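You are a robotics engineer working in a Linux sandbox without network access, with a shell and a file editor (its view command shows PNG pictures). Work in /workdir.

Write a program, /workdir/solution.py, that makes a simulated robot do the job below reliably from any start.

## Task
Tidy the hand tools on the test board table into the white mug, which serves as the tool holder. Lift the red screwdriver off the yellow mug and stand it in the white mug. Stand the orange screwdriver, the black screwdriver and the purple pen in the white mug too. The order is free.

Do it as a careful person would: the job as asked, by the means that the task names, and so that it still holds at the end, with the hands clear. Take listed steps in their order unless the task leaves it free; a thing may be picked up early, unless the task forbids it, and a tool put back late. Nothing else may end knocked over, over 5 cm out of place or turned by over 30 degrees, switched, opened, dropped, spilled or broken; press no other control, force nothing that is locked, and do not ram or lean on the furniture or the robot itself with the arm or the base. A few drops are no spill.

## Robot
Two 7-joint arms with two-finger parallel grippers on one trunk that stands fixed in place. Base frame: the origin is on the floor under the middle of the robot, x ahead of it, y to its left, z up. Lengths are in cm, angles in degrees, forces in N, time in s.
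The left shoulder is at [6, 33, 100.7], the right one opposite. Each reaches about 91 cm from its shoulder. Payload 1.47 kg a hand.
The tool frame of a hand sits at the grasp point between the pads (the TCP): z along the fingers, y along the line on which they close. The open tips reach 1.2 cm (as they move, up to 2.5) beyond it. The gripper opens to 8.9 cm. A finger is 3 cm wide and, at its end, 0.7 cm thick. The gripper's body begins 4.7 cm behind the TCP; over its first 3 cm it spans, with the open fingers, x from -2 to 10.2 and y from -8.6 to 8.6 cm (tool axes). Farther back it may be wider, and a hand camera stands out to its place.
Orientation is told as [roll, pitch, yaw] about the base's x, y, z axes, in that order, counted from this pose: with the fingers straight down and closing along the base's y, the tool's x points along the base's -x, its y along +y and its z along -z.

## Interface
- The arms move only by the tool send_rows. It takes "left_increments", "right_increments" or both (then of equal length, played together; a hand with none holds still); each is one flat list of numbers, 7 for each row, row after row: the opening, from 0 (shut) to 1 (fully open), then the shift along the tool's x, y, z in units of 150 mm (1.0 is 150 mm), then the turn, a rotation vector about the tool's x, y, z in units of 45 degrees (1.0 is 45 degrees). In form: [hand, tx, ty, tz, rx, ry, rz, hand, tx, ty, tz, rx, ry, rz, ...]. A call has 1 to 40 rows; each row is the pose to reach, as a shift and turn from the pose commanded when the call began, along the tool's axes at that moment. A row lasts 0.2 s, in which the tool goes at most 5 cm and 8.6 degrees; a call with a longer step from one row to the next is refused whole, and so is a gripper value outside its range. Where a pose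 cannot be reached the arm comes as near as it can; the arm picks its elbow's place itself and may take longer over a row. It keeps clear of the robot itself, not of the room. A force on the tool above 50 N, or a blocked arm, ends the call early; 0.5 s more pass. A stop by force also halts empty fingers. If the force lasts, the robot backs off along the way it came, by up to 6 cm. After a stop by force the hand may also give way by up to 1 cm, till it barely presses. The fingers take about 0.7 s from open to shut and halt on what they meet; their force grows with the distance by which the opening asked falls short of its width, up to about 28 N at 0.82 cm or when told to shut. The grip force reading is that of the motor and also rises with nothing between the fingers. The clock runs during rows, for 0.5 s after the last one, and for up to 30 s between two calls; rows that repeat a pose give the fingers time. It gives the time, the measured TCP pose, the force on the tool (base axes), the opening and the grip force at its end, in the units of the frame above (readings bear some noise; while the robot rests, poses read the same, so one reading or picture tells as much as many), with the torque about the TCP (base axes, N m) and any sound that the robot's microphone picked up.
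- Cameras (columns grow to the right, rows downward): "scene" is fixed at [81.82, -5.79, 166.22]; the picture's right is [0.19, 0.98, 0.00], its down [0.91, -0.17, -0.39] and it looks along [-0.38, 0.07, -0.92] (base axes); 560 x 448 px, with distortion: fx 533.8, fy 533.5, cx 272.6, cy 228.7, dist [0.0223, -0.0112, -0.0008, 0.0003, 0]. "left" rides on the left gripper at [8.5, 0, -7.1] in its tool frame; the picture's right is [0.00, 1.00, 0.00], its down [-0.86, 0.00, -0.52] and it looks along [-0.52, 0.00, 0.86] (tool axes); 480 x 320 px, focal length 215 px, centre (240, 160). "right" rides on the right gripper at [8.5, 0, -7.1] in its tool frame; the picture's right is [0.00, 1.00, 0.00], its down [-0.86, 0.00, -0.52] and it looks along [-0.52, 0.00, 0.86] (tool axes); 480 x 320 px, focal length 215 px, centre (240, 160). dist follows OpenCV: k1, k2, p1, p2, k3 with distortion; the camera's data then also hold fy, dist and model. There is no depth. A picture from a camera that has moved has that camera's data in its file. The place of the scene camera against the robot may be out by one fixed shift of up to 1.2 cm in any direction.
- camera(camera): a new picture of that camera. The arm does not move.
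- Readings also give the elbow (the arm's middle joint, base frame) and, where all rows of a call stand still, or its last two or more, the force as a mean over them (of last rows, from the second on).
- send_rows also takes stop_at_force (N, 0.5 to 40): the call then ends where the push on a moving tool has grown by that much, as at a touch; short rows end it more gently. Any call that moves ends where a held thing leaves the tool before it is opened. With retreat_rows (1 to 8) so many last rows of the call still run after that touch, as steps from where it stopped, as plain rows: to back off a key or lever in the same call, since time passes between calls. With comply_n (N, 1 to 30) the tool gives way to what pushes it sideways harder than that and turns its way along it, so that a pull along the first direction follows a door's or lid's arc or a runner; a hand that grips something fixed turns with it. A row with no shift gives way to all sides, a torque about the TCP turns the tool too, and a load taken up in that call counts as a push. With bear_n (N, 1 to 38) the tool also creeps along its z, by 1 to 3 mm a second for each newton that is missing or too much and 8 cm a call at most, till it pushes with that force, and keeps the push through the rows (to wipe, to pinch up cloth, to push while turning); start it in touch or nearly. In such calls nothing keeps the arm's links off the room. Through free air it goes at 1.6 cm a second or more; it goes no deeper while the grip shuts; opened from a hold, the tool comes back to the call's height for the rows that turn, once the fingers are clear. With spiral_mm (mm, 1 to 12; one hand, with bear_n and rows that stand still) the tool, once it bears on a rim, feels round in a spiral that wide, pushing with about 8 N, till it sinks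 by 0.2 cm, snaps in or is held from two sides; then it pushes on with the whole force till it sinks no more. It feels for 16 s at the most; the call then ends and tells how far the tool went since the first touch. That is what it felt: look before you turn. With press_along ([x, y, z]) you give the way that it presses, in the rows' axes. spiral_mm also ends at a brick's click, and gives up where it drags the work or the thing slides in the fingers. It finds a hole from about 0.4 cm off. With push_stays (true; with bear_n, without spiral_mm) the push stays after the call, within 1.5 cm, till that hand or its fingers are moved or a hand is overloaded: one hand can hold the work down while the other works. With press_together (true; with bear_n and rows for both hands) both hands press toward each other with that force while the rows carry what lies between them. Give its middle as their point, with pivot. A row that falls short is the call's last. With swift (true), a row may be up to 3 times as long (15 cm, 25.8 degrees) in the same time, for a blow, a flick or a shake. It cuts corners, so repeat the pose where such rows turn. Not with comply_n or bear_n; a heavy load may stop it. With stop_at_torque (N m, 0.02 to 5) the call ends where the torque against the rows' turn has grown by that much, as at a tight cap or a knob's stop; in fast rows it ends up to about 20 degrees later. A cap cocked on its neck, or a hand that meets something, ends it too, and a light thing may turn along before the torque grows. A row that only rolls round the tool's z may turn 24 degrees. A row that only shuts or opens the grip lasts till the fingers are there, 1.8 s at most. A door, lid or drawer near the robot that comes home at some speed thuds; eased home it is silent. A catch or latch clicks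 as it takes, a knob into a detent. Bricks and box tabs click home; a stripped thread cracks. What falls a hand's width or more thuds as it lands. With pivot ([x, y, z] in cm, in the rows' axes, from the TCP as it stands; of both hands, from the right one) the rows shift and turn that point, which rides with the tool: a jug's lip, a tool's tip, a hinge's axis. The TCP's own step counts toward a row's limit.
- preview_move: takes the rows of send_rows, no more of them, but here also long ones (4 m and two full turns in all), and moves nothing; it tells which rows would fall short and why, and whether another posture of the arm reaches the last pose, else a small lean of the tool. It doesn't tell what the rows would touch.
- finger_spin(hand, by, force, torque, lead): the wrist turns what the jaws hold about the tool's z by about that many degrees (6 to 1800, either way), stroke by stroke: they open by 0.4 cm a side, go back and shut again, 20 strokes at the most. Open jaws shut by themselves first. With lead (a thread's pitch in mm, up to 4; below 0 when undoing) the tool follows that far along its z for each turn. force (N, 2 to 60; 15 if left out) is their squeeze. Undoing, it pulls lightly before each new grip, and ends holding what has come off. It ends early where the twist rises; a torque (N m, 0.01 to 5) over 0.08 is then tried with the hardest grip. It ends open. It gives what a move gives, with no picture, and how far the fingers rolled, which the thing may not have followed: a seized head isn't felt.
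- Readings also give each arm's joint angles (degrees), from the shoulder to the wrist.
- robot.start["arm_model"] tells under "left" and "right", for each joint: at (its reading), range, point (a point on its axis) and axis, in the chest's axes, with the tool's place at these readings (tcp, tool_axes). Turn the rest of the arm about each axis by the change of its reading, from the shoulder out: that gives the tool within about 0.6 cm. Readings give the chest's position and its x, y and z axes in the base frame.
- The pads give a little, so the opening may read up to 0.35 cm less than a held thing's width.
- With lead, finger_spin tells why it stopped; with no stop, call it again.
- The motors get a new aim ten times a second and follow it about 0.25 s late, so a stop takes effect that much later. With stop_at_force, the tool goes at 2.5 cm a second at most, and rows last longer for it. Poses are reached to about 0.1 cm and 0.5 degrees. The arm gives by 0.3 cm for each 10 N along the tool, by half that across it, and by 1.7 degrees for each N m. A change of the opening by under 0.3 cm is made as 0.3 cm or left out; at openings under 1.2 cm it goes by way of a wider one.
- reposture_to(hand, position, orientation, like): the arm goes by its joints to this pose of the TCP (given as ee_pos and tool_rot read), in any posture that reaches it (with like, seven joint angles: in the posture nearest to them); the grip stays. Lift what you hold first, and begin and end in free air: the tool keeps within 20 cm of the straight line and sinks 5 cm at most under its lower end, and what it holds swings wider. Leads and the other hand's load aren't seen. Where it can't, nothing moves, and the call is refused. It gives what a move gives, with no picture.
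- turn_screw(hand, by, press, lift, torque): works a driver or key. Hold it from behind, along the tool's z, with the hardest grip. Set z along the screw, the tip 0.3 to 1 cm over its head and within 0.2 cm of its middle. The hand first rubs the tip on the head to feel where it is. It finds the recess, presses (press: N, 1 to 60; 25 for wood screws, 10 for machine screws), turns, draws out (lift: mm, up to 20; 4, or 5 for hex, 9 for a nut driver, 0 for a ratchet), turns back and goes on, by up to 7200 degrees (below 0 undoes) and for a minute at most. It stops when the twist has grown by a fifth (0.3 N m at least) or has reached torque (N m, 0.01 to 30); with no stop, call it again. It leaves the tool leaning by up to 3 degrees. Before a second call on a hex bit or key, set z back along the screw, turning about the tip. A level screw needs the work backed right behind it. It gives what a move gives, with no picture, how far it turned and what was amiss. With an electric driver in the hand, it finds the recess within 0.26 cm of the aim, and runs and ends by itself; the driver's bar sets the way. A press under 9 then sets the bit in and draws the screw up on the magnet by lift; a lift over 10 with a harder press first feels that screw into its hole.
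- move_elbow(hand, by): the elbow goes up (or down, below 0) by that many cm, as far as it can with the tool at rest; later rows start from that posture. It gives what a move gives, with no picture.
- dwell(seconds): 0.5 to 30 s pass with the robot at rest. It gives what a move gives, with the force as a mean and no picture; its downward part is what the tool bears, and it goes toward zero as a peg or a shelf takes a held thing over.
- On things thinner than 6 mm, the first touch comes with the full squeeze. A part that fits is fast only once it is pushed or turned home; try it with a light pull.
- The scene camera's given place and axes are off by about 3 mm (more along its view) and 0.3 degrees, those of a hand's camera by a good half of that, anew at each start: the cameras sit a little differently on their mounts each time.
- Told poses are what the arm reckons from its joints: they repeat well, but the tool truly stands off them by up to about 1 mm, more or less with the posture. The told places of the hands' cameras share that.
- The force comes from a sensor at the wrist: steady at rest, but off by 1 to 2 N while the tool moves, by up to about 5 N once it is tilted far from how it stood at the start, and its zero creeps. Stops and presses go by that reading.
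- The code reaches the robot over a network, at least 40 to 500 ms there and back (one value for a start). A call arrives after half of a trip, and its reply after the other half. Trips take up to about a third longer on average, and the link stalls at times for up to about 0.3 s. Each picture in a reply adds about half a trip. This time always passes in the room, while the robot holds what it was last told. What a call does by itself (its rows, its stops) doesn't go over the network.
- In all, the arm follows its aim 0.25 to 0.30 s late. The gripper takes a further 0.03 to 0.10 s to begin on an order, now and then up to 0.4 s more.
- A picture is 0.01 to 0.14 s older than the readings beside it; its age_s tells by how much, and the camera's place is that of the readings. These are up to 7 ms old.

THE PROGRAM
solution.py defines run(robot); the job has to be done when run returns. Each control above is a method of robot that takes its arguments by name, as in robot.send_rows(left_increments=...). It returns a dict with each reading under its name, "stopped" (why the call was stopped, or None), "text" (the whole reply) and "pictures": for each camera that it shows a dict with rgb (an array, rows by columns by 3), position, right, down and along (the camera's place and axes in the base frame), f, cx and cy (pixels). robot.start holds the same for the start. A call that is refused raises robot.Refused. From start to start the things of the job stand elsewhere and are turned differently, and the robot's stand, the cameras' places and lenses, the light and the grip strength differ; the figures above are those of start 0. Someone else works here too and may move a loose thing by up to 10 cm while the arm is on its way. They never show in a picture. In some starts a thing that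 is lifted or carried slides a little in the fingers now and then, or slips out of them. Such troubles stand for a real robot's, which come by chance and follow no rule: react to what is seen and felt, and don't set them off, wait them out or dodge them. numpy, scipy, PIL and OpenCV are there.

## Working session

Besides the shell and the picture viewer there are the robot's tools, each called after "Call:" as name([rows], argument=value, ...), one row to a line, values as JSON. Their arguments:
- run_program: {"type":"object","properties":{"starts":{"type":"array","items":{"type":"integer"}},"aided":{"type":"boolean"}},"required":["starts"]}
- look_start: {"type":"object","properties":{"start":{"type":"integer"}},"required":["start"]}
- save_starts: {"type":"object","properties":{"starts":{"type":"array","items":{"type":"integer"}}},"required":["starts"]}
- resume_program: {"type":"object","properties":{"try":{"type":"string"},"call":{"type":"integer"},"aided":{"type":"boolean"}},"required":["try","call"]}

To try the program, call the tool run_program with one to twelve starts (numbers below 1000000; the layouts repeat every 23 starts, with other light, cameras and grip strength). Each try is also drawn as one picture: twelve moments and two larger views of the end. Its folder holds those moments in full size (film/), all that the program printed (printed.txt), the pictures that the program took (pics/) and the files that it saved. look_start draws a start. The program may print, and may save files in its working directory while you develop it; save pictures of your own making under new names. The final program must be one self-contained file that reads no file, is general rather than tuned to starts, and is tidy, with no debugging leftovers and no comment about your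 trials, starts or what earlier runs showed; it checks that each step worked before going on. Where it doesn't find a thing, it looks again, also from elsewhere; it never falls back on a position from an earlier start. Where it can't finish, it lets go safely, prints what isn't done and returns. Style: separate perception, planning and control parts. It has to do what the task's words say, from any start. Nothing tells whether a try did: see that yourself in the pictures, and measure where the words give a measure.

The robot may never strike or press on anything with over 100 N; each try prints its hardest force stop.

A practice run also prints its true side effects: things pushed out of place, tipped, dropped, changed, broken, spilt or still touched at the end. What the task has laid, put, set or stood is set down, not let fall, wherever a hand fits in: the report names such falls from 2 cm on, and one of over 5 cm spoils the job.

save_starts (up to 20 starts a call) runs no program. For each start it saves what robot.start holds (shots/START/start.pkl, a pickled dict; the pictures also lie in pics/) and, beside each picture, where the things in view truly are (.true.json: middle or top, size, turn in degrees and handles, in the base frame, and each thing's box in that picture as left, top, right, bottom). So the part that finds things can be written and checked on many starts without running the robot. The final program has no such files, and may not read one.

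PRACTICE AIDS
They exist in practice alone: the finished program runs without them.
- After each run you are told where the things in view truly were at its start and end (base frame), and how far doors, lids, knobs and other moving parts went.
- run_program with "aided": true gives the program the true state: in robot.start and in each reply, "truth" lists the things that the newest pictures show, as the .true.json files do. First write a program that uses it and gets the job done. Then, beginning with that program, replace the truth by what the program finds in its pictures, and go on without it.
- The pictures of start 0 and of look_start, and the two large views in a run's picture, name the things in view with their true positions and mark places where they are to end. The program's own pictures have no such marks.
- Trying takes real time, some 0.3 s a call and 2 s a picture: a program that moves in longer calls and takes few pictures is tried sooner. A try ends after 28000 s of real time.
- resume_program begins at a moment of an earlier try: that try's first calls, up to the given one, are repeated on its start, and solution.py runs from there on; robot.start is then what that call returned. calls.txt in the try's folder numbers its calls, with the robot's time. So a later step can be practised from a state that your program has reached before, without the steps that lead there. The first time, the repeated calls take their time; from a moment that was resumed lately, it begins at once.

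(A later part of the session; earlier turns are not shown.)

```bash
cd /workdir; cat src/c_plan.py
```

```text
# =====================================================================================
# Planning
# =====================================================================================

CLUTTER_HEIGHT = 3.6                    # of the small parts that lie about
TRAVEL_Z = TABLE_Z + 16.5               # above the mugs and all that stands in them
HIGH_Z = TABLE_Z + PANEL_SIZE[2] + 10   # above the panel too, while that is not found
JOINT_STRAIN = np.array([0.25, 0.3, 0.3, 0.3, 0.2, 0.2, 0.05])
JOINT_TRAVEL = np.array([1.0, 1.0, 0.8, 0.8, 0.5, 0.6, 0.4])
PARKED = np.radians([-12, -38, 0, 128, 0, 90, 0])


def gap(spheres, distance):
    return (distance(spheres[..., :3]) - spheres[..., 3]).min(-1)


def strain(q):
    """How awkward postures are: far from the easy one, or close to a joint's limit."""
    room = np.minimum(q - JOINT_LOW, JOINT_HIGH - q)
    return ((q - JOINT_EASY) ** 2 @ JOINT_STRAIN) + 12 * (np.maximum(0.25 - room, 0) ** 2).sum(-1)


def travel(a, b):
    return np.linalg.norm((a - b) * JOINT_TRAVEL, axis=-1)


def frame_of(axis, normal):
    axis, normal = np.broadcast_arrays(axis, normal)
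    return np.stack([axis, normal, np.cross(axis, normal)], -1)


@dataclass
class Hold:
    """How a tool sits in the hand.  The hand lies on the side to which normal points."""
    tool: Tool
    cost: float = 0.0

    @classmethod
    def make(cls, name, lean, flipped, back, depth, cost=0.0):
        """The hand leans back over the butt; its lowest corner reaches depth past the axis."""
        axis = np.array([np.cos(lean), 0, np.sin(lean)])
        normal = np.array([np.sin(lean), 0, -np.cos(lean)])
        corner = np.array([-PAD_HALF * np.sign(lean), 0, PAD_REACH])
        line = corner + depth * normal + np.linspace(-4, 4, 161)[:, None] * axis
        middle = line[(np.abs(line[:, 0]) <= PAD_HALF) & (line[:, 2] <= PAD_REACH)].mean(0)
        mirror = (-1, 1, 1) if flipped else (1, 1, 1)
        return cls(Tool(name, (middle + back * axis) * mirror, axis * mirror), cost)

    @classmethod
    def of(cls, tool, position, rotation):
        """The hold that the jaws get on a tool when they shut at this pose and centre it."""
        held = tool.seen_from(position, rotation)
        return cls(Tool(tool.name, held.tip * (1, 0, 1), unit(held.axis * (1, 0, 1))))

    @property
    def normal(self):
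        return unit(np.cross((0, 1, 0), self.tool.axis)) * np.sign(self.tool.axis[0])

    @property
    def opening(self):
        """Width of the jaws while they come over the tool or leave it."""
        return 2 * self.tool.shape.radius + 1.3

    def hand_poses(self, tip, axis, normal):
        """Poses of the hand that put the tool's tip, axis and normal there."""
        rotation = frame_of(axis, normal) @ frame_of(self.tool.axis, self.normal).T
        return tip - rotation @ self.tool.tip, rotation


@dataclass
class Stop:
    """A pose at which the hand works, with the posture above it from which it comes down."""
    side: str
    hold: Hold
    position: np.ndarray
    rotation: np.ndarray
    rise: float
    above: np.ndarray
    cost: float
    index: int                          # which of the poses on offer it is

    @property
    def tool(self):
        return self.hold.tool.moved(self.position, self.rotation)


class Planner:
    """Chooses grasps, places, viewpoints and routes that keep clear of all that is known."""

    def __init__(self, arms, joints):
        self.arms = arms
        self.joints = joints                            # each arm's present posture
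        self.shunned = []                               # stops at which something went wrong
        self.random = np.random.default_rng(0)

    # ---- clearance

    @staticmethod
    def room_gap(world, spheres):
        """Clearance from the test board and the panel, less a margin for their placing."""
        def board(points):
            return TABLE_DEPTH - 2.5 + 0.08 * np.minimum(points[..., 2] - TABLE_Z, 30) - world.table.depth(points)
        clear = np.full(len(spheres), 9.0)
        if world.table is not None:
            clear = np.minimum(clear, gap(spheres, board))
        if world.panel is not None:
            clear = np.minimum(clear, gap(spheres, world.panel.distance) - 1.2)
        return clear

    def hand_gap(self, world, position, rotation, opening):
        """Clearance of the hand from all but the tools in the white mug, and from those."""
        pads = placed(pad_spheres(opening), position, rotation)
        palm = placed(palm_spheres(opening) + (0, 0, 0, 0.4), position, rotation)
        hand = np.concatenate([pads, palm], 1)
        firm = np.minimum(self.room_gap(world, hand), gap(palm, lambda p: p[..., 2] - TABLE_Z))
        loose = np.full(len(hand), 9.0)
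        for mug in world.mugs.values():
            firm = np.minimum(firm, gap(hand, mug.distance))
        for name, tool in world.tools.items():
            if world.stands(name):
                loose = np.minimum(loose, gap(hand, tool.distance))
            else:
                firm = np.minimum(firm, gap(hand, tool.distance) + 0.3)
        return firm, loose

    def arm_gap(self, world, side, q, other=None):
        """Clearance of the arm's links from the room, and of arm and hand from the robot."""
        arm = self.arms[side]
        links = arm.links(q)
        position, rotation, points, _ = arm.forward(q)
        hand = placed(np.array([(0, 0, -1, 5.5), (0, 0, -9, 7), (8, 0, -8, 3), (0, 0, -22, 6)]), position, rotation)
        both = np.concatenate([hand, links], 1)
        low = gap(links, lambda p: p[..., 2] - TABLE_Z - 2)
        for mug in world.mugs.values():
            low = np.minimum(low, gap(links, lambda p: segment_distance(p, mug.floor, mug.rim) - 9))
        walls = gap(both, lambda p: np.minimum(np.minimum(68 - p[..., 1], 85 + p[..., 1]), p[..., 0] + 32))
        front = both[:, :7]
        own = np.minimum(gap(front, lambda p: segment_distance(p, arm.shoulder - 27 * UP, arm.shoulder) - 9.5),
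                         self.sphere_gap(hand, links[:, -4:]))
        twin = SIDES[side == "left"]
        rest = self.body(twin, self.joints[twin] if other is None else other)
        return np.minimum.reduce([self.room_gap(world, links) - 0.5, low, walls, own, self.sphere_gap(both, rest) - 3])

    def body(self, side, q):
        """Coarse spheres over a whole arm and its column."""
        arm = self.arms[side]
        position, rotation, _, _ = arm.forward(q)
        hand = placed(np.array([(0, 0, -2, 8.5), (0, 0, -10, 8), (8, 0, -8, 3), (0, 0, -22, 6)]), position, rotation)
        column = np.array([[(*(arm.shoulder - drop * UP), 10) for drop in (0, 12, 24)]])
        return np.concatenate([hand, arm.links(q), column], 1)

    @staticmethod
    def sphere_gap(a, b):
        between = np.linalg.norm(a[:, :, None, :3] - b[:, None, :, :3], axis=-1)
        return (between - a[:, :, None, 3] - b[:, None, :, 3]).min((1, 2))

    def travel_gap(self, world, side, q, load, other=None):
        """Clearance on the way, where hand and load stay above all the small things."""
        hand = self.loaded_hand(side, q, load)
        floor = self.headroom(world, hand) + 1.5
        return np.minimum.reduce([self.room_gap(world, hand), floor, self.arm_gap(world, side, q, other)])

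    def loaded_hand(self, side, q, load):
        position, rotation, _, _ = self.arms[side].forward(q)
        local = [pad_spheres(4.0)[[0, 1, 4, 5]], palm_spheres(4.0)] + ([load.spheres()] if load else [])
        return placed(np.vstack(local), position, rotation)

    @staticmethod
    def travel_level(world):
        return TRAVEL_Z if world.panel else HIGH_Z

    def headroom(self, world, spheres):
        return gap(spheres, lambda p: p[..., 2]) - self.travel_level(world)

    # ---- stops

    def stops(self, world, side, hold, position, rotation, cost, like, count, apart=0.25):
        """The best few of these poses that the arm can come straight down to, in postures that far apart."""
        arm = self.arms[side]
        index, q = arm.postures(position, rotation, like)
        if not len(index):
            return []
        for stop in self.shunned:
            cost = cost + 2 * (stop.side == side) * np.exp(-np.sum((position - stop.position) ** 2, 1) / 9
                                                           - np.sum((rotation - stop.rotation) ** 2, (1, 2)) / 0.1)
        score = cost[index] + strain(q) + (0 if like is None else 0.5 * travel(q, like))
        best = np.argsort(score)[:100 + 4 * count]
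        index, q, score = index[best], q[best], score[best]
        local = np.vstack([pad_spheres(hold.opening), palm_spheres(hold.opening), hold.tool.spheres()])
        lowest = gap(placed(local, position[index], rotation[index]), lambda p: p[..., 2])
        rise = np.maximum(TRAVEL_Z + 0.5 - lowest, 7.0)
        track, fine = arm.follow(q, rise[:, None] * UP)
        clear = self.arm_gap(world, side, track[:, ::2].reshape(-1, 7), PARKED).reshape(len(q), -1).min(1)
        score += 0.5 * strain(track[:, -1]) + 0.3 * np.maximum(2.5 - clear, 0) ** 2
        found = []
        for k in np.argsort(score):
            if fine[k] and clear[k] > 0 and all(travel(track[k, -1], s.above) >= apart for s in found):
                i = index[k]
                found.append(Stop(side, hold, position[i], rotation[i], rise[k], track[k, -1], score[k], i))
                if len(found) == count:
                    break
        return found

    def column_gap(self, world, position, rotation, opening, heights=(0, 1.5, 3.5, 6, 10)):
        """The hand's clearances all the way down to the poses."""
        gaps = [self.hand_gap(world, position + h * UP, rotation, opening) for h in heights]
        return np.min(gaps, 0)

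    @staticmethod
    def holds(tool, any_lean=False):
        """Ways to hold a tool, each with a cost; with any_lean also those that cannot stand it up."""
        shape = tool.shape
        lying = tool.at(12)[2] < TABLE_Z + shape.radius + 0.6
        depth = shape.radius - 0.1 if lying else shape.radius + 0.2
        leans = [(45, False, 0.0), (35, False, 0.1), (25, False, 0.7), (12, False, 1.6), (55, False, 1.2),
                 (14, True, 1.6), (0, True, 2.2), (0, False, 2.6)]
        backs = [(shape.length - 1.2 - 0.9 * shape.radius, 0.0)]
        if any_lean:
            leans += [(-20, True, 2.0), (-40, True, 2.5), (-14, False, 2.5)]
            backs += [(back, 0.5) for back in ((10.5, 9.0) if shape.radius > 0.5 else (10.0, 7.0, 4.0))]
        return [Hold.make(tool.name, np.radians(lean), flipped, back, depth, cost + more)
                for (lean, flipped, cost), (back, more) in product(leans, backs)]

    def grasps(self, world, tool, side, hold, like=None, count=3):
        """Stops at which this hand takes the tool with this hold."""
        level = unit(np.cross(tool.axis, UP) + (1e-6, 0, 0))
        steep = abs(tool.axis[2]) > 0.3
        rolls = np.radians(np.arange(-180, 180, 20) if steep else [0])
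        normal = turned(tool.axis, rolls) @ np.cross(level, tool.axis)
        position, rotation = hold.hand_poses(tool.tip, tool.axis, normal)
        firm, loose = self.column_gap(world.without(tool.name), position, rotation, hold.opening)
        clear = np.minimum(firm, loose + 0.3)
        ok = (clear > 0) & (rotation[:, 2, 2] < -0.2)
        cost = hold.cost + 1.5 * np.maximum(1.2 - clear, 0) ** 2
        return self.stops(world, side, hold, position[ok], rotation[ok], cost[ok], like, count)

    def refit(self, world, grasp):
        """The same grasp on the tool as it is now seen, or None if that has moved or is hemmed in."""
        tool, hold = world.tools[grasp.hold.tool.name], grasp.hold
        if tool.offset(grasp.tool) > 3:
            return None
        normal = unit(np.cross(tool.axis, np.cross(grasp.rotation @ hold.normal, tool.axis)))
        position, rotation = hold.hand_poses(tool.tip, tool.axis, normal)
        firm, loose = self.column_gap(world.without(tool.name), position[None], rotation[None], hold.opening)
        return replace(grasp, position=position, rotation=rotation) if min(firm, loose + 0.3) > -0.2 else None

    def stands(self, world, side, hold, like, count=3):
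        """Stops at which this hand stands its tool in the white mug, leaning close to the rim."""
        mug = world.mugs["white"]
        world = world.without(hold.tool.name)
        slant, foot, aside, bearing = np.array(list(product(
            (2.5, 1.3), (1.2, 0.3, -0.8), (-1.0, 0.0, 1.0), np.radians(np.arange(0, 360, 20))))).T
        out = heading(bearing)
        tip = mug.floor + foot[:, None] * out + aside[:, None] * np.cross(UP, out)
        axis = unit(tip - (mug.rim + slant[:, None] * out))
        crowding = 0.3 * aside ** 2 + 0.5 * (2.5 - slant) + 2 * np.maximum(1.8 - slant + foot, 0)
        for stop in self.shunned:
            if stop.tool.name == hold.tool.name:
                crowding += 3 * np.exp(-np.sum((tip - stop.tool.tip) ** 2 + 25 * (axis - stop.tool.axis) ** 2, 1))
        if others := [tool for name, tool in world.tools.items() if world.stands(name)]:
            turn = hold.hand_poses(tip, axis, unit(np.cross(axis, out)))
            body = placed(hold.tool.spheres(), *turn)
            swept = np.concatenate([body + (0, 0, h, 0) for h in (0, 1, 2, 3.5, 5, 7)], 1)
            crowding += sum(2.5 * np.maximum(0.7 - gap(swept, tool.distance), 0) ** 2 for tool in others)
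        best = np.arange(len(tip)).reshape(2, 9, 18)
        best = np.take_along_axis(best, crowding[best].argmin(1)[:, None], 1).ravel()
        pick, roll = (grid.ravel() for grid in np.meshgrid(best, np.radians(np.arange(0, 360, 15))))
        normal = unit(heading(roll) - axis[pick] * np.sum(heading(roll) * axis[pick], 1, keepdims=True))
        position, rotation = hold.hand_poses(tip[pick], axis[pick], normal)
        reach = np.linalg.norm(position - 24.7 * rotation[:, :, 2] - self.arms[side].shoulder, axis=1)
        ok = np.flatnonzero(reach < 72)
        firm, loose = self.column_gap(world, position[ok], rotation[ok], hold.opening - 0.3, (0, 1.5, 3.5))
        over_clutter = gap(placed(palm_spheres(hold.opening), position[ok], rotation[ok]), lambda p: p[..., 2])
        firm = np.minimum(firm, over_clutter - TABLE_Z - CLUTTER_HEIGHT)
        facing = np.sum(normal * out[pick], 1)[ok]
        cost = (crowding[pick[ok]] + 2 * np.maximum(1.0 - firm, 0) ** 2 + 2.5 * np.maximum(1.0 - loose, 0) ** 2
                + 0.6 * (1 + facing))
        order = np.array([k for k in np.argsort(cost) if firm[k] > 0.1][:140], int)
        return self.stops(world, side, hold, position[ok[order]], rotation[ok[order]], cost[order], like, count)

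    def direct(self, world, tool):
        """The cost, grasp and stand of the cheapest way into the mug with one hand, or None."""
        options = []
        for side, hold in product(SIDES, self.holds(tool)):
            if grasps := self.grasps(world, tool, side, hold):
                idle = 0.15 * travel(grasps[0].above, self.joints[side])
                options.append((grasps[0].cost + idle, grasps))
        best, best_cost = None, np.inf
        for cost, grasps in sorted(options, key=lambda option: option[0]):
            if cost + 1.5 > best_cost:
                break
            first = grasps[0]
            for grasp, stand in product(grasps, self.stands(world, first.side, first.hold, first.above)):
                total = (cost - first.cost + grasp.cost + stand.cost
                         + 0.5 * (travel(grasp.above, stand.above) - travel(first.above, stand.above)))
                if total < best_cost:
                    best, best_cost = (grasp, stand), total
        return best and (best_cost, *best)

    def spots(self, world, name, bare):
        """Tips and axes of the tool lying on free parts of the table, each with a cost."""
        shape = TOOLS[name]
        x, y, yaw = np.array(list(product(range(28, 84, 4), range(-62, 44, 4), np.radians(range(0, 360, 30))))).T
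        axis = heading(yaw)
        tip = np.c_[x, y, np.full(len(x), TABLE_Z + shape.radius)] + shape.length / 2 * axis
        line = tip[:, None] - np.linspace(0, shape.length + 1, 9)[:, None] * axis[:, None]
        room = np.minimum(bare(line), world.table.depth(line) - 2)
        for thing in [world.panel, *world.mugs.values(), *world.without(name).tools.values(),
                      *(stop.tool for stop in self.shunned)]:
            room = np.minimum(room, thing.distance(line))
        room = np.minimum(room[:, :5].min(1) + 1.2, room[:, 5:].min(1))
        free = room > 2.8
        return tip[free], axis[free], 0.25 * np.maximum(5.5 - room[free], 0) ** 2

    def lying_stops(self, world, side, hold, tip, axis, cost, like, count):
        """Stops for this hold at the poses of a tool that lies flat."""
        position, rotation = hold.hand_poses(tip, axis, UP)
        position[:, 2] += np.maximum(TABLE_Z + 0.1 - self.fingertips(position, rotation), 0)
        firm, loose = self.column_gap(world.without(hold.tool.name), position, rotation, hold.opening, (0, 5))
        clear = np.minimum(firm, loose)
        ok = np.flatnonzero((clear > 0.5) & np.isfinite(cost))
        cost = cost + 0.5 * np.maximum(2.5 - clear, 0) ** 2
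        stops = self.stops(world, side, hold, position[ok], rotation[ok], cost[ok], like, count, apart=0)
        return [replace(stop, index=ok[stop.index]) for stop in stops]

    @staticmethod
    def fingertips(position, rotation):
        """Height of the lowest corner of the pads."""
        return position[..., 2] + PAD_REACH * rotation[..., 2, 2] - PAD_HALF * np.abs(rotation[..., 2, 0])

    def good_spots(self, world, name, bare):
        """Free spots from which the tool can be brought into the mug, each with the cost of that."""
        tip, axis, cramped = self.spots(world, name, bare)
        onward = np.full(len(tip), np.inf)
        if len(tip):
            for side, hold in product(SIDES, self.holds(Tool(name, tip[0], axis[0]))[:3]):
                for stand in self.stands(world, side, hold, None, 1):
                    cost = cramped + hold.cost + stand.cost
                    for stop in self.lying_stops(world, side, hold, tip, axis, cost, stand.above, 100):
                        onward[stop.index] = min(onward[stop.index], stop.cost)
        good = np.isfinite(onward)
        return tip[good], axis[good], onward[good]

    def lay_down(self, world, side, hold, like, spots):
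        """The best stop at which to lay a held tool down for a better grasp, or None."""
        tip, axis, onward = spots
        way = np.linalg.norm(tip - self.arms[side].pose(like)[0], axis=1)
        stops = self.lying_stops(world, side, hold, tip, axis, onward + 0.02 * way, like, 1) if len(tip) else []
        return stops[0] if stops else None

    def relay(self, world, tool, bare):
        """The cost, grasp and lay-down of the cheapest way into the mug by a second grasp, or None."""
        spots = self.good_spots(world, tool.name, bare)
        grasps = [grasp for side, hold in product(SIDES, self.holds(tool, any_lean=True))
                  for grasp in self.grasps(world, tool, side, hold, count=1)]
        plans = []
        for grasp in sorted(grasps, key=lambda stop: stop.cost)[:6]:
            if rest := self.lay_down(world, grasp.side, grasp.hold, grasp.above, spots):
                plans.append((grasp.cost + rest.cost, grasp, rest))
        return min(plans, key=lambda plan: plan[0], default=None)

    def errand(self, world, name, bare):
        """The next grasp of a tool and the stop to take it to, in the mug or on the table, or None."""
        plan = self.direct(world, world.tools[name])
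        if plan is None or plan[0] > 7:
            detour = self.relay(world, world.tools[name], bare)
            if detour and (plan is None or detour[0] + 1 < plan[0]):
                plan = detour
        return plan and plan[1:]

    # ---- viewpoints and routes

    @staticmethod
    def lookouts(world, near):
        """Places whose views together cover the table within reach, the nearest first."""
        if world.table is None:
            return [np.array([55.0, y, TABLE_Z]) for y in (0, 25, -25)]
        places = [(world.table.front + depth) * world.table.inward + across * np.cross(UP, world.table.inward)
                  + TABLE_Z * UP for depth, across in product((12, 34), range(-66, 67, 22))]
        places = [place for place in places if 25 < place[0] < 95 and abs(place[1]) < 65]
        return sorted(places, key=lambda place: np.linalg.norm(place - near))

    def viewpoint(self, world, target, seen_from=(), then=None):
        """A hand and a posture whose camera looks steeply at the target, from a new direction.

        A hand that carries a tool to the stop then looks past that tool, from somewhere on its way.
        """
        slopes = [(0, 0)] + list(product((0.25, 0.5, 0.75), np.radians(range(0, 360, 45))))
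        slope, bearing, roll = np.array([(*s, r) for s in slopes for r in np.radians(range(0, 360, 30))]).T
        sight = -np.cos(slope)[:, None] * UP - np.sin(slope)[:, None] * heading(bearing)
        across = unit(np.cross(sight, heading(roll)))
        aim = unit([(-0.36, 0.42 * (-1) ** k if then else 0, 0.93) for k in range(len(roll))])
        rotation = frame_of(sight, across) @ frame_of(aim, unit(np.cross(aim, (1, 0, 0)))).transpose(0, 2, 1)
        eye = target - max(26, self.travel_level(world) + 16 - target[2]) * sight
        position = eye - rotation @ CAMERA_PLACE
        cost = 4 * slope ** 2
        for earlier in seen_from:
            cost += 8 * np.exp(-(np.linalg.norm(unit(earlier - target) + sight, axis=1) / 0.35) ** 2)
        if world.panel is not None:
            ray = target + np.linspace(0.1, 1, 10)[:, None, None] * (eye - target)
            cost += np.maximum(7 - world.panel.distance(ray).min(0), 0)
        views = []
        for side in [then.side] if then else SIDES:
            index, q = self.arms[side].postures(position, rotation, self.joints[side])
            score = cost[index] + strain(q) + 0.5 * travel(q, self.joints[side])
            score += travel(q, then.above) if then else 0.5 * travel(self.joints[SIDES[side == "left"]], PARKED)
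            best = np.argsort(score)[:300]
            if len(best):
                clear = self.travel_gap(world, side, q[best], then and then.hold.tool, PARKED)
                views += [(score[k], side, q[k]) for k in best[clear > 2][:1]]
        return min(views, key=lambda view: view[0])[1:] if views else None

    def route(self, world, side, goal, load=None):
        """Postures from the present one to the goal, joined by clear straight lines, or None."""
        start, arm = self.joints[side], self.arms[side]
        need = min(1.5, *(self.travel_gap(world, side, np.array([start, goal]), load) - 0.4))

        def clear(path):
            for a, b in zip(path, path[1:]):
                q = np.linspace(a, b, 3 + int(travel(a, b) / 0.03))
                for part in (q[2::6], q):
                    if self.travel_gap(world, side, part, load).min() < need:
                        return False
            return True

        def cost(paths):
            total = travel(paths[:, 1:], paths[:, :-1]).sum(1)
            if load:
                q = np.linspace(paths[:, :-1], paths[:, 1:], 5).transpose(1, 0, 2, 3)
                position, rotation, _, _ = arm.forward(q.reshape(-1, 7))
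                middle = (position + rotation @ load.at(9.0)).reshape(len(paths), -1, 3)
                total += 0.15 * np.maximum(9 - world.table.depth(middle), 0).mean(1) + 0.06 * middle[..., 2].max(1)
            return total

        for spread in (0.12, 0.3, 0.6, 1.0):
            count = 120
            share = np.sort(self.random.uniform(0.1, 0.9, (count, 2, 1)), 1)
            via = start + share * (goal - start) + spread * self.random.normal(0, 0.6, (count, 1, 7))
            via += spread * self.random.normal(0, 0.3, via.shape)
            via[:, :, 1] -= spread * self.random.uniform(0, 1, (count, 1))
            via[::2, 1] = via[::2, 0]
            via[0] = (start + goal) / 2
            via = np.clip(via, JOINT_LOW, JOINT_HIGH)
            via = via[self.travel_gap(world, side, via.reshape(-1, 7), load).reshape(count, 2).min(1) >= need]
            paths = np.concatenate([np.tile(start, (len(via), 1, 1)), via, np.tile(goal, (len(via), 1, 1))], 1)
            for path in paths[np.argsort(cost(paths))] if len(via) else []:
                if clear(path):
                    detour = travel(path[1:], path[:-1]).sum() - travel(start, goal)
                    return [goal] if detour < 1e-6 else [b for a, b in zip(path, path[1:]) if travel(a, b) > 0]
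        return None
```

```bash
cd /workdir; cat src/d_hands.py src/e_job.py dev/spy.py
```

```text
# =====================================================================================
# Control
# =====================================================================================

FINGERS_DOWN = np.diag([-1.0, 1.0, -1.0])               # the pose from which orientations count
ROW_SHIFT, ROW_TURN = 15.0, np.radians(45)              # the units of a row
TOUCH = 3.0                                             # force in N that counts as a touch


class Hands:
    """The robot's controls, and its latest readings."""

    def __init__(self, robot):
        self.robot = robot
        self.readings, self.joints = {}, {}
        self.note(robot.start)
        self.asked = {side: self.width(side) for side in SIDES}

    def note(self, reply):
        self.readings.update(reply)
        for side in SIDES:
            self.joints[side] = np.radians(self.readings[f"{side}_joint angles"])
        return reply

    def pose(self, side):
        angles = self.readings[f"{side}_tool_rot"]
        return (np.array(self.readings[f"{side}_ee_pos"], float),
                Rotation.from_euler("xyz", angles, degrees=True).as_matrix() @ FINGERS_DOWN)

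    def width(self, side):
        return self.readings[f"{side}_grip_width"]

    def rows(self, side, shifts, turns, **options):
        opening = np.full(len(shifts), np.clip(self.asked[side] / FULL_OPENING, 0, 1))
        flat = np.c_[opening, shifts / ROW_SHIFT, turns / ROW_TURN].ravel().tolist()
        return self.note(self.robot.send_rows(**{f"{side}_increments": flat}, **options))

    def jaws(self, side, width):
        self.asked[side] = width
        self.rows(side, np.zeros((3, 3)), np.zeros((3, 3)))

    def line(self, side, position, rotation=None, step=2.0, guard=None):
        """Moves the tool straight to a pose, by step cm a row.  False if something stopped it."""
        here, facing = self.pose(side)
        shift = facing.T @ (position - here)
        turn = np.zeros(3) if rotation is None else Rotation.from_matrix(facing.T @ rotation).as_rotvec()
        count = np.clip(np.ceil(max(np.linalg.norm(shift) / step, np.linalg.norm(turn) / 0.07)), 1, 40)
        share = np.arange(1, count + 1)[:, None] / count
        options = {} if guard is None else {"stop_at_force": guard}
        return not self.rows(side, share * shift, share * turn, **options)["stopped"]

    def shift(self, side, by, **options):
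        return self.line(side, self.pose(side)[0] + by, **options)

    def swing(self, side, q, poses):
        """Moves by the joints to the posture, whose pose is the last of these, or else straight through them all."""
        position, rotation = poses[-1]
        angles = Rotation.from_matrix(rotation @ FINGERS_DOWN).as_euler("xyz", degrees=True)
        try:
            return not self.note(self.robot.reposture_to(
                hand=side, position=position.tolist(), orientation=angles.tolist(), like=np.degrees(q).tolist()
            ))["stopped"]
        except self.robot.Refused:
            return all(self.line(side, *pose) for pose in poses) and self.near(side, position, 1.0)

    def near(self, side, position, within):
        return np.linalg.norm(self.pose(side)[0] - position) < within

    def picture(self, camera):
        return self.robot.camera(camera=camera)["pictures"][camera]


class Job:
    """Does the job one tool at a time and checks each step."""

    TRIES = 8                           # for each tool
    SCENE_SLACK = 2.5                   # how far the scene camera's places may be out

    def __init__(self, robot):
        start = robot.start
        self.first_pictures = start["pictures"]
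        self.hands = Hands(robot)
        self.arms = {side: Arm(start["arm_model"][side], np.array(start["chest position"]), start["chest axes"])
                     for side in SIDES}
        self.planner = Planner(self.arms, self.hands.joints)
        self.watch = Watch()
        self.world = self.watch.world
        self.side = self.hold = None    # the hand that has a tool, and how

    # ---- moving

    def load(self, side):
        return self.hold.tool if self.hold and side == self.side else None

    def holding(self):
        """Whether a tool is still in the hand; one that has slipped out is given up."""
        if self.hold and self.hands.width(self.side) < 0.12:
            self.hold = None
        return self.hold is not None

    def lift(self, side):
        """Takes the hand straight up to the level of travel."""
        hand = self.planner.loaded_hand(side, self.hands.joints[side], self.load(side))
        short = -self.planner.headroom(self.world, hand)[0]
        return short < 0.5 or self.hands.shift(side, (short + 0.5) * UP, step=1.5)

    def follow(self, side, goal):
        """Takes an arm along a clear route, in pieces short enough for it to keep to that."""
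        load = self.load(side)
        if travel(self.hands.joints[side], goal) < 0.03:
            return True
        route = self.lift(side) and self.planner.route(self.world, side, goal, load)
        for corner in route or []:
            here = self.hands.joints[side]
            pieces = int(np.abs((corner - here) * (1, 1, 1, 1, 0.8, 0.8, 0.6)).max() / 0.6) + 1
            for piece in np.linspace(here, corner, 3 * pieces + 1)[1:].reshape(pieces, 3, 7):
                moved = self.hands.swing(side, piece[-1], [self.arms[side].pose(q) for q in piece])
                if not moved or (load and not self.holding()):
                    return False
        return bool(route)

    def park(self, side):
        return travel(self.hands.joints[side], PARKED) < 0.3 or self.follow(side, PARKED)

    def go(self, side, goal):
        """Takes an arm to a posture, with the other arm out of the way."""
        self.park(SIDES[side == "left"])
        return self.follow(side, goal)

    def lower(self, stop, height, step=0.5):
        """Moves gently to a height over the stop.  False if the hand touched something."""
        return self.hands.line(stop.side, stop.position + height * UP, stop.rotation, step=step, guard=TOUCH)

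    def touch_down(self, stop, beyond):
        """Feels down to the stop or a little beyond.  Whether it touched, and the hand's offset from the stop."""
        free = self.lower(stop, 4.0) and self.lower(stop, 1.0, 0.4) and self.lower(stop, -beyond, 0.15)
        return not free, self.hands.pose(stop.side)[0] - stop.position

    # ---- looking

    def view(self, picture):
        covers = []
        for side in SIDES:
            position, rotation = self.hands.pose(side)
            width, load = self.hands.width(side), self.load(side)
            hand = np.vstack([pad_spheres(width), palm_spheres(width)] + ([load.spheres()] if load else []))
            covers += [placed(hand, position[None], rotation[None])[0],
                       self.arms[side].links(self.hands.joints[side])[0]]
        return View(picture, np.vstack(covers))

    def look(self, camera, slack=0.0):
        """Takes a picture and names the things that it shows."""
        slack = self.SCENE_SLACK if camera == "scene" else slack
        return self.watch.update(self.view(self.hands.picture(camera)), slack, self.hold and self.hold.tool.name)

    def aim(self, target, eyes, then=None):
        """Points a hand's camera at the target from a new direction.  That camera, or None."""
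        found = self.planner.viewpoint(self.world, target, eyes, then)
        if found is None or not self.go(*found):
            return None
        position, rotation = self.hands.pose(found[0])
        eyes.append(position + rotation @ CAMERA_PLACE)
        return found[0]

    def inspect(self, target, eyes, then=None):
        camera = self.aim(target, eyes, then)
        return self.look(camera) if camera else set()

    def seek(self, name, near):
        """Looks for a thing round a place, then all over the table.  Whether it was seen."""
        eyes = []
        if any(name in self.inspect(near, eyes) or name in self.look("scene") for _ in range(3)):
            return True
        self.world.tools.pop(name, None)
        for side in SIDES:
            self.park(side)
        return name in self.look("scene") or any(name in self.inspect(place, [])
                                                 for place in self.planner.lookouts(self.world, near))

    def survey(self):
        """Finds the table and what is on it.  Whether the job can begin."""
        views = {camera: self.view(picture) for camera, picture in self.first_pictures.items()}
        for side in SIDES:
            self.lift(side)
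            self.hands.jaws(side, 3.0)
        more = []
        for place in self.planner.lookouts(self.world, None):
            if self.watch.furnish([*views.values(), *more]):
                break
            self.world.panel = None
            cameras = [self.aim(place, []), "scene"]
            more += [self.view(self.hands.picture(camera)) for camera in cameras if camera]
        else:
            self.watch.furnish([*views.values(), *more])
        if self.world.panel is None:
            return False
        self.watch.update(views["scene"])
        middle = self.planner.lookouts(self.world, np.array([60.0, 0, TABLE_Z]))[0]
        for name in [*MUGS, *TOOLS]:
            if name not in self.world.mugs and name not in self.world.tools:
                self.seek(name, middle)
        return "white" in self.world.mugs

    # ---- handling

    def approach(self, grasp):
        """Comes over the tool and corrects the grasp by what the hand's camera shows.  That grasp, or None."""
        name, side = grasp.tool.name, grasp.side
        self.hands.jaws(side, grasp.hold.opening)
        if not self.go(side, grasp.above):
            self.planner.shunned.append(grasp)
            return None
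        for height in (grasp.rise, 5.0):
            if height < grasp.rise and not self.lower(grasp, height):
                self.planner.shunned.append(grasp)
                return None
            if name not in self.look(side):
                self.planner.shunned.append(grasp)
                self.seek(name, grasp.tool.at(8.0))
                return None
            if not (grasp := self.planner.refit(self.world, grasp)):
                return None
        return grasp

    def pick(self, grasp):
        """Takes the tool and lifts it.  Whether it is in the hand."""
        tool, side = grasp.tool, grasp.side
        over_table = self.planner.fingertips(grasp.position, grasp.rotation) - TABLE_Z
        touched, offset = self.touch_down(grasp, over_table + 0.4 if over_table < 1.2 else 0.0)
        if offset[2] < 1.5:
            if touched:
                self.hands.shift(side, 0.08 * UP)
            self.hands.jaws(side, 0.0)
            if abs(self.hands.width(side) - 2 * tool.shape.radius) < 0.4:
                self.side, self.hold = side, Hold.of(tool, *self.hands.pose(side))
                del self.world.tools[tool.name]
                self.lift(side)
                return self.holding()
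            self.hands.jaws(side, grasp.hold.opening)
        self.planner.shunned.append(grasp)
        self.lift(side)
        return False

    def let_go(self, resting):
        """Opens the hand and draws it up, leaving the tool to rest about like that."""
        self.hands.jaws(self.side, self.hold.opening - 0.3)
        self.hold = None
        self.world.tools[resting.name] = resting
        self.hands.shift(self.side, 4 * UP, step=0.6)
        self.lift(self.side)

    def insert(self, stop, mug_was_there):
        """Lowers the tool into the mug and lets go if its tip meets the floor.  Whether it did."""
        mug = self.world.mugs["white"]
        planned = mug.xy
        if not (self.go(stop.side, stop.above) and self.lower(stop, 6.0)):
            return False
        seen = "white" in self.look(stop.side, 1.2) | self.look("scene")
        if np.linalg.norm(mug.xy - planned) > 1.2:
            return False
        touched, offset = self.touch_down(stop, 1.5)
        low, high = (-1.5, 1.7) if seen or mug_was_there else (-0.3, 0.6)
        if not (self.holding() and touched and low < offset[2] < high and np.linalg.norm(offset[:2]) < 1):
            return False
        self.let_go(mug.leaning(stop.tool.name, np.arctan2(-stop.tool.axis[1], -stop.tool.axis[0])))
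        return True

    def stand(self, stop):
        """Stands the held tool in the white mug, looking at that first.  Whether it did."""
        mug, eyes = self.world.mugs["white"], []
        for attempt in range(4):
            before = mug.xy
            seen = "white" in self.inspect(mug.rim, eyes, stop)
            if not self.holding():
                break
            if not seen:
                self.look("scene")
                continue
            stops = self.planner.stands(self.world, self.side, self.hold, stop.above, 1)
            if not stops:
                break
            stop = stops[0]
            if self.insert(stop, attempt > 0 and np.linalg.norm(mug.xy - before) < 1):
                return True
            self.planner.shunned.append(stop)
            self.lift(stop.side)
            if not self.holding():
                break
        return False

    def lay_down(self, stop):
        """Lays the held tool on the table, letting go only where that is felt.  Whether it did."""
        if self.go(stop.side, stop.above):
            touched, offset = self.touch_down(stop, 0.8)
            if self.holding() and touched and offset[2] < 0.8:
                self.let_go(stop.tool)
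                return True
        self.planner.shunned.append(stop)
        self.lift(stop.side)
        return False

    def set_aside(self, grasp):
        """Frees the hand: lays the tool where it is easy to take, else on any free spot, else back."""
        planner = self.planner
        for spots in (planner.good_spots, planner.good_spots, planner.spots, planner.spots):
            if not self.holding():
                return
            offer = spots(self.world, self.hold.tool.name, self.watch.bare())
            if stop := planner.lay_down(self.world, self.side, self.hold, self.hands.joints[self.side], offer):
                self.lay_down(stop)
        if self.holding() and self.go(self.side, grasp.above):
            self.touch_down(grasp, 0.3)
            self.let_go(grasp.tool)

    def fetch(self, name):
        """One go at bringing a tool into the mug, or to a place from which it can be."""
        self.look("scene")
        plan = self.planner.errand(self.world, name, self.watch.bare())
        if plan is None:
            self.seek(name, self.world.tools[name].at(8.0))
            return
        grasp, stop = plan
        if not (grasp := self.approach(grasp)):
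            return
        if self.pick(grasp):
            if self.world.mugs["white"].holds(stop.tool):
                self.stand(stop)
            self.set_aside(grasp)
        below = np.array([*self.hands.pose(grasp.side)[0][:2], TABLE_Z])
        self.seek(name, self.world.mugs["white"].rim if self.world.stands(name) else below)

    def run(self):
        """Does the job and names the tools that do not stand in the white mug."""
        if not self.survey():
            return list(TOOLS)
        tries = dict.fromkeys(TOOLS, 0)

        def todo():
            names = [name for name in TOOLS if name in self.world.tools and not self.world.stands(name)]
            return sorted((name for name in names if tries[name] < self.TRIES), key=lambda name: tries[name] // 3)

        while True:
            if not todo() or self.hold:
                for side in SIDES:
                    self.park(side)
                self.look("scene")
                if not todo() or self.hold:
                    break
            name = todo()[0]
            tries[name] += 1
            self.fetch(name)
        return [name for name in TOOLS if not self.world.stands(name)]


def run(robot):
    left_over = Job(robot).run()
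    if left_over:
        print("Not done: not seen standing in the white mug:", ", ".join(left_over))
    else:
        print("Done: all four tools stand in the white mug.")


import pickle as _pk, time as _tm, inspect as _in, copy as _cp, traceback as _tb
_T=[]
def _say(*a):
    _T.append(' '.join(str(x) for x in a))
def _stack():
    return '.'.join(f.function for f in _in.stack(0)[::-1] if f.function in('survey','approach','pick','stand','insert','seek','lay_down','set_aside','fetch','check_hold'))
def _plain(w):
    return dict(mugs={n:(m.xy.copy(),m.handle) for n,m in w.mugs.items()},tools={n:(t.tip.copy(),t.axis.copy()) for n,t in w.tools.items()},
                panel=w.panel and (w.panel.xy.copy(),w.panel.yaw),table=w.table and (w.table.inward,w.table.front))
class Spy:
    """dev only: records calls, pictures and truth"""
    def __init__(s,robot):
        s.r=robot; s.start=robot.start; s.Refused=robot.Refused; s.state=dict(robot.start); s.log=[]; s.n=0; s.job=None
        s.log.append(dict(tag='start',n=0,pictures=robot.start['pictures'],state={k:v for k,v in s.state.items() if k not in('pictures','text','truth')},truth=robot.start.get('truth')))
    def __getattr__(s,name):
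        f=getattr(s.r,name)
        def call(**k):
            try: r=f(**k)
            except s.r.Refused as x:
                _say('   !REFUSED',name,x,s.state.get(str(k.get('hand'))+'_joint angles'),np.round(k.get('like',0))); raise
            s.n+=1
            s.state.update(r)
            if name=='reposture_to':
                dev=np.array(k['like'])-r[k['hand']+'_joint angles']
                if np.abs(dev).max()>8 and (abs(k['like'][1])>12 or np.abs(dev[[1,3,4,5,6]]).max()>8): _say('   !DEV',k['hand'],np.round(k['like']),dev.round())
            if r.get('stopped') and 'as much as was asked' not in r['stopped']: _say('   !STOP',s.n,_stack(),name,r['stopped'][:200])
            for key in r:
                if 'sound' in key or 'heard' in key or 'microphone' in key: _say('   !SOUND',s.n,_stack(),r[key])
            if r.get('pictures'):
                j=s.job
                s.log.append(dict(tag=_stack(),n=s.n,pictures=r['pictures'],state={k:v for k,v in s.state.items() if k not in('pictures','text','truth','arm_model')},truth=r.get('truth'),
                                  before=_plain(j.world),hold=j.hold and (j.side,j.hold.tool.name,j.hold.tool.tip,j.hold.tool.axis)))
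            return r
        return call
def _fmt(x):
    if isinstance(x,Stop):
        a=x.hold.tool.axis
        return f"<{x.tool.name} {x.side} b{np.degrees(np.arctan2(a[2],a[0])):.0f} c{x.cost:.1f} tip{x.tool.tip} ax{x.tool.axis}>"
    if isinstance(x,(tuple,list)): return '('+' '.join(_fmt(y) for y in x)+')'
    if isinstance(x,set): return '{'+''.join(sorted(n[0] for n in x))+'}'
    if isinstance(x,float): return f'{x:.2f}'
    return str(x)
def _wrap(cls,name,spy,args=True,only_bad=False):
    f=getattr(cls,name)
    def g(self,*a,**k):
        before=_cp.deepcopy(spy.job.world) if name=='look' else None
        r=f(self,*a,**k); extra=''
        if name=='look':
            w=spy.job.world; spy.log[-1].update(after=_plain(w),seen=r); extra=f'#{len(spy.log)-1}'
            for n,t in w.tools.items():
                d=t.offset(before.tools[n]) if n in before.tools else 99
                if d>1.0 and not (w.stands(n) and before.stands(n)): extra+=f' {n}>{d:.1f} {t.tip}{t.axis}'
            for n,m in w.mugs.items():
                d=np.linalg.norm(m.xy-before.mugs[n].xy) if n in before.mugs else 99
                if d>0.6: extra+=f' {n}>{d:.1f} {m.xy}'
        if name=='pick': extra=f"w{spy.job.hands.width(a[0].side)}"
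        if not(only_bad and r): _say(spy.n,f"t{spy.state['time']:.0f}",_stack().replace('fetch.',''),'|',name,_fmt(a) if args is True else _fmt(a[:args]),'->',_fmt(r),extra)
        return r
    setattr(cls,name,g)
def run(robot):
    spy=Spy(robot); t0=_tm.time()
    np.set_printoptions(precision=2,suppress=True,linewidth=170)
    for n,a,b in(('look',1,0),('touch_down',0,0),('pick',0,0),('insert',True,0),('lay_down',True,0),('seek',1,1),('follow',1,1),('lower',0,1),('aim',1,1),('survey',0,0),('check_hold',0,0)):
        if hasattr(Job,n): _wrap(Job,n,spy,a,b)
    _wrap(Planner,'errand',spy,0); _wrap(Planner,'refit',spy,0,True)
    try:
        spy.job=job=Job(spy)
        print('left over',job.run(),'calls',spy.n,'real',round(_tm.time()-t0),'flags',sum('!' in l for l in _T))
    except Exception:
        _say(_tb.format_exc()); raise
    finally:
        _pk.dump(spy.log,open('log.pkl','wb')); open('trace.txt','w').write('\n'.join(_T)+'\n')
```

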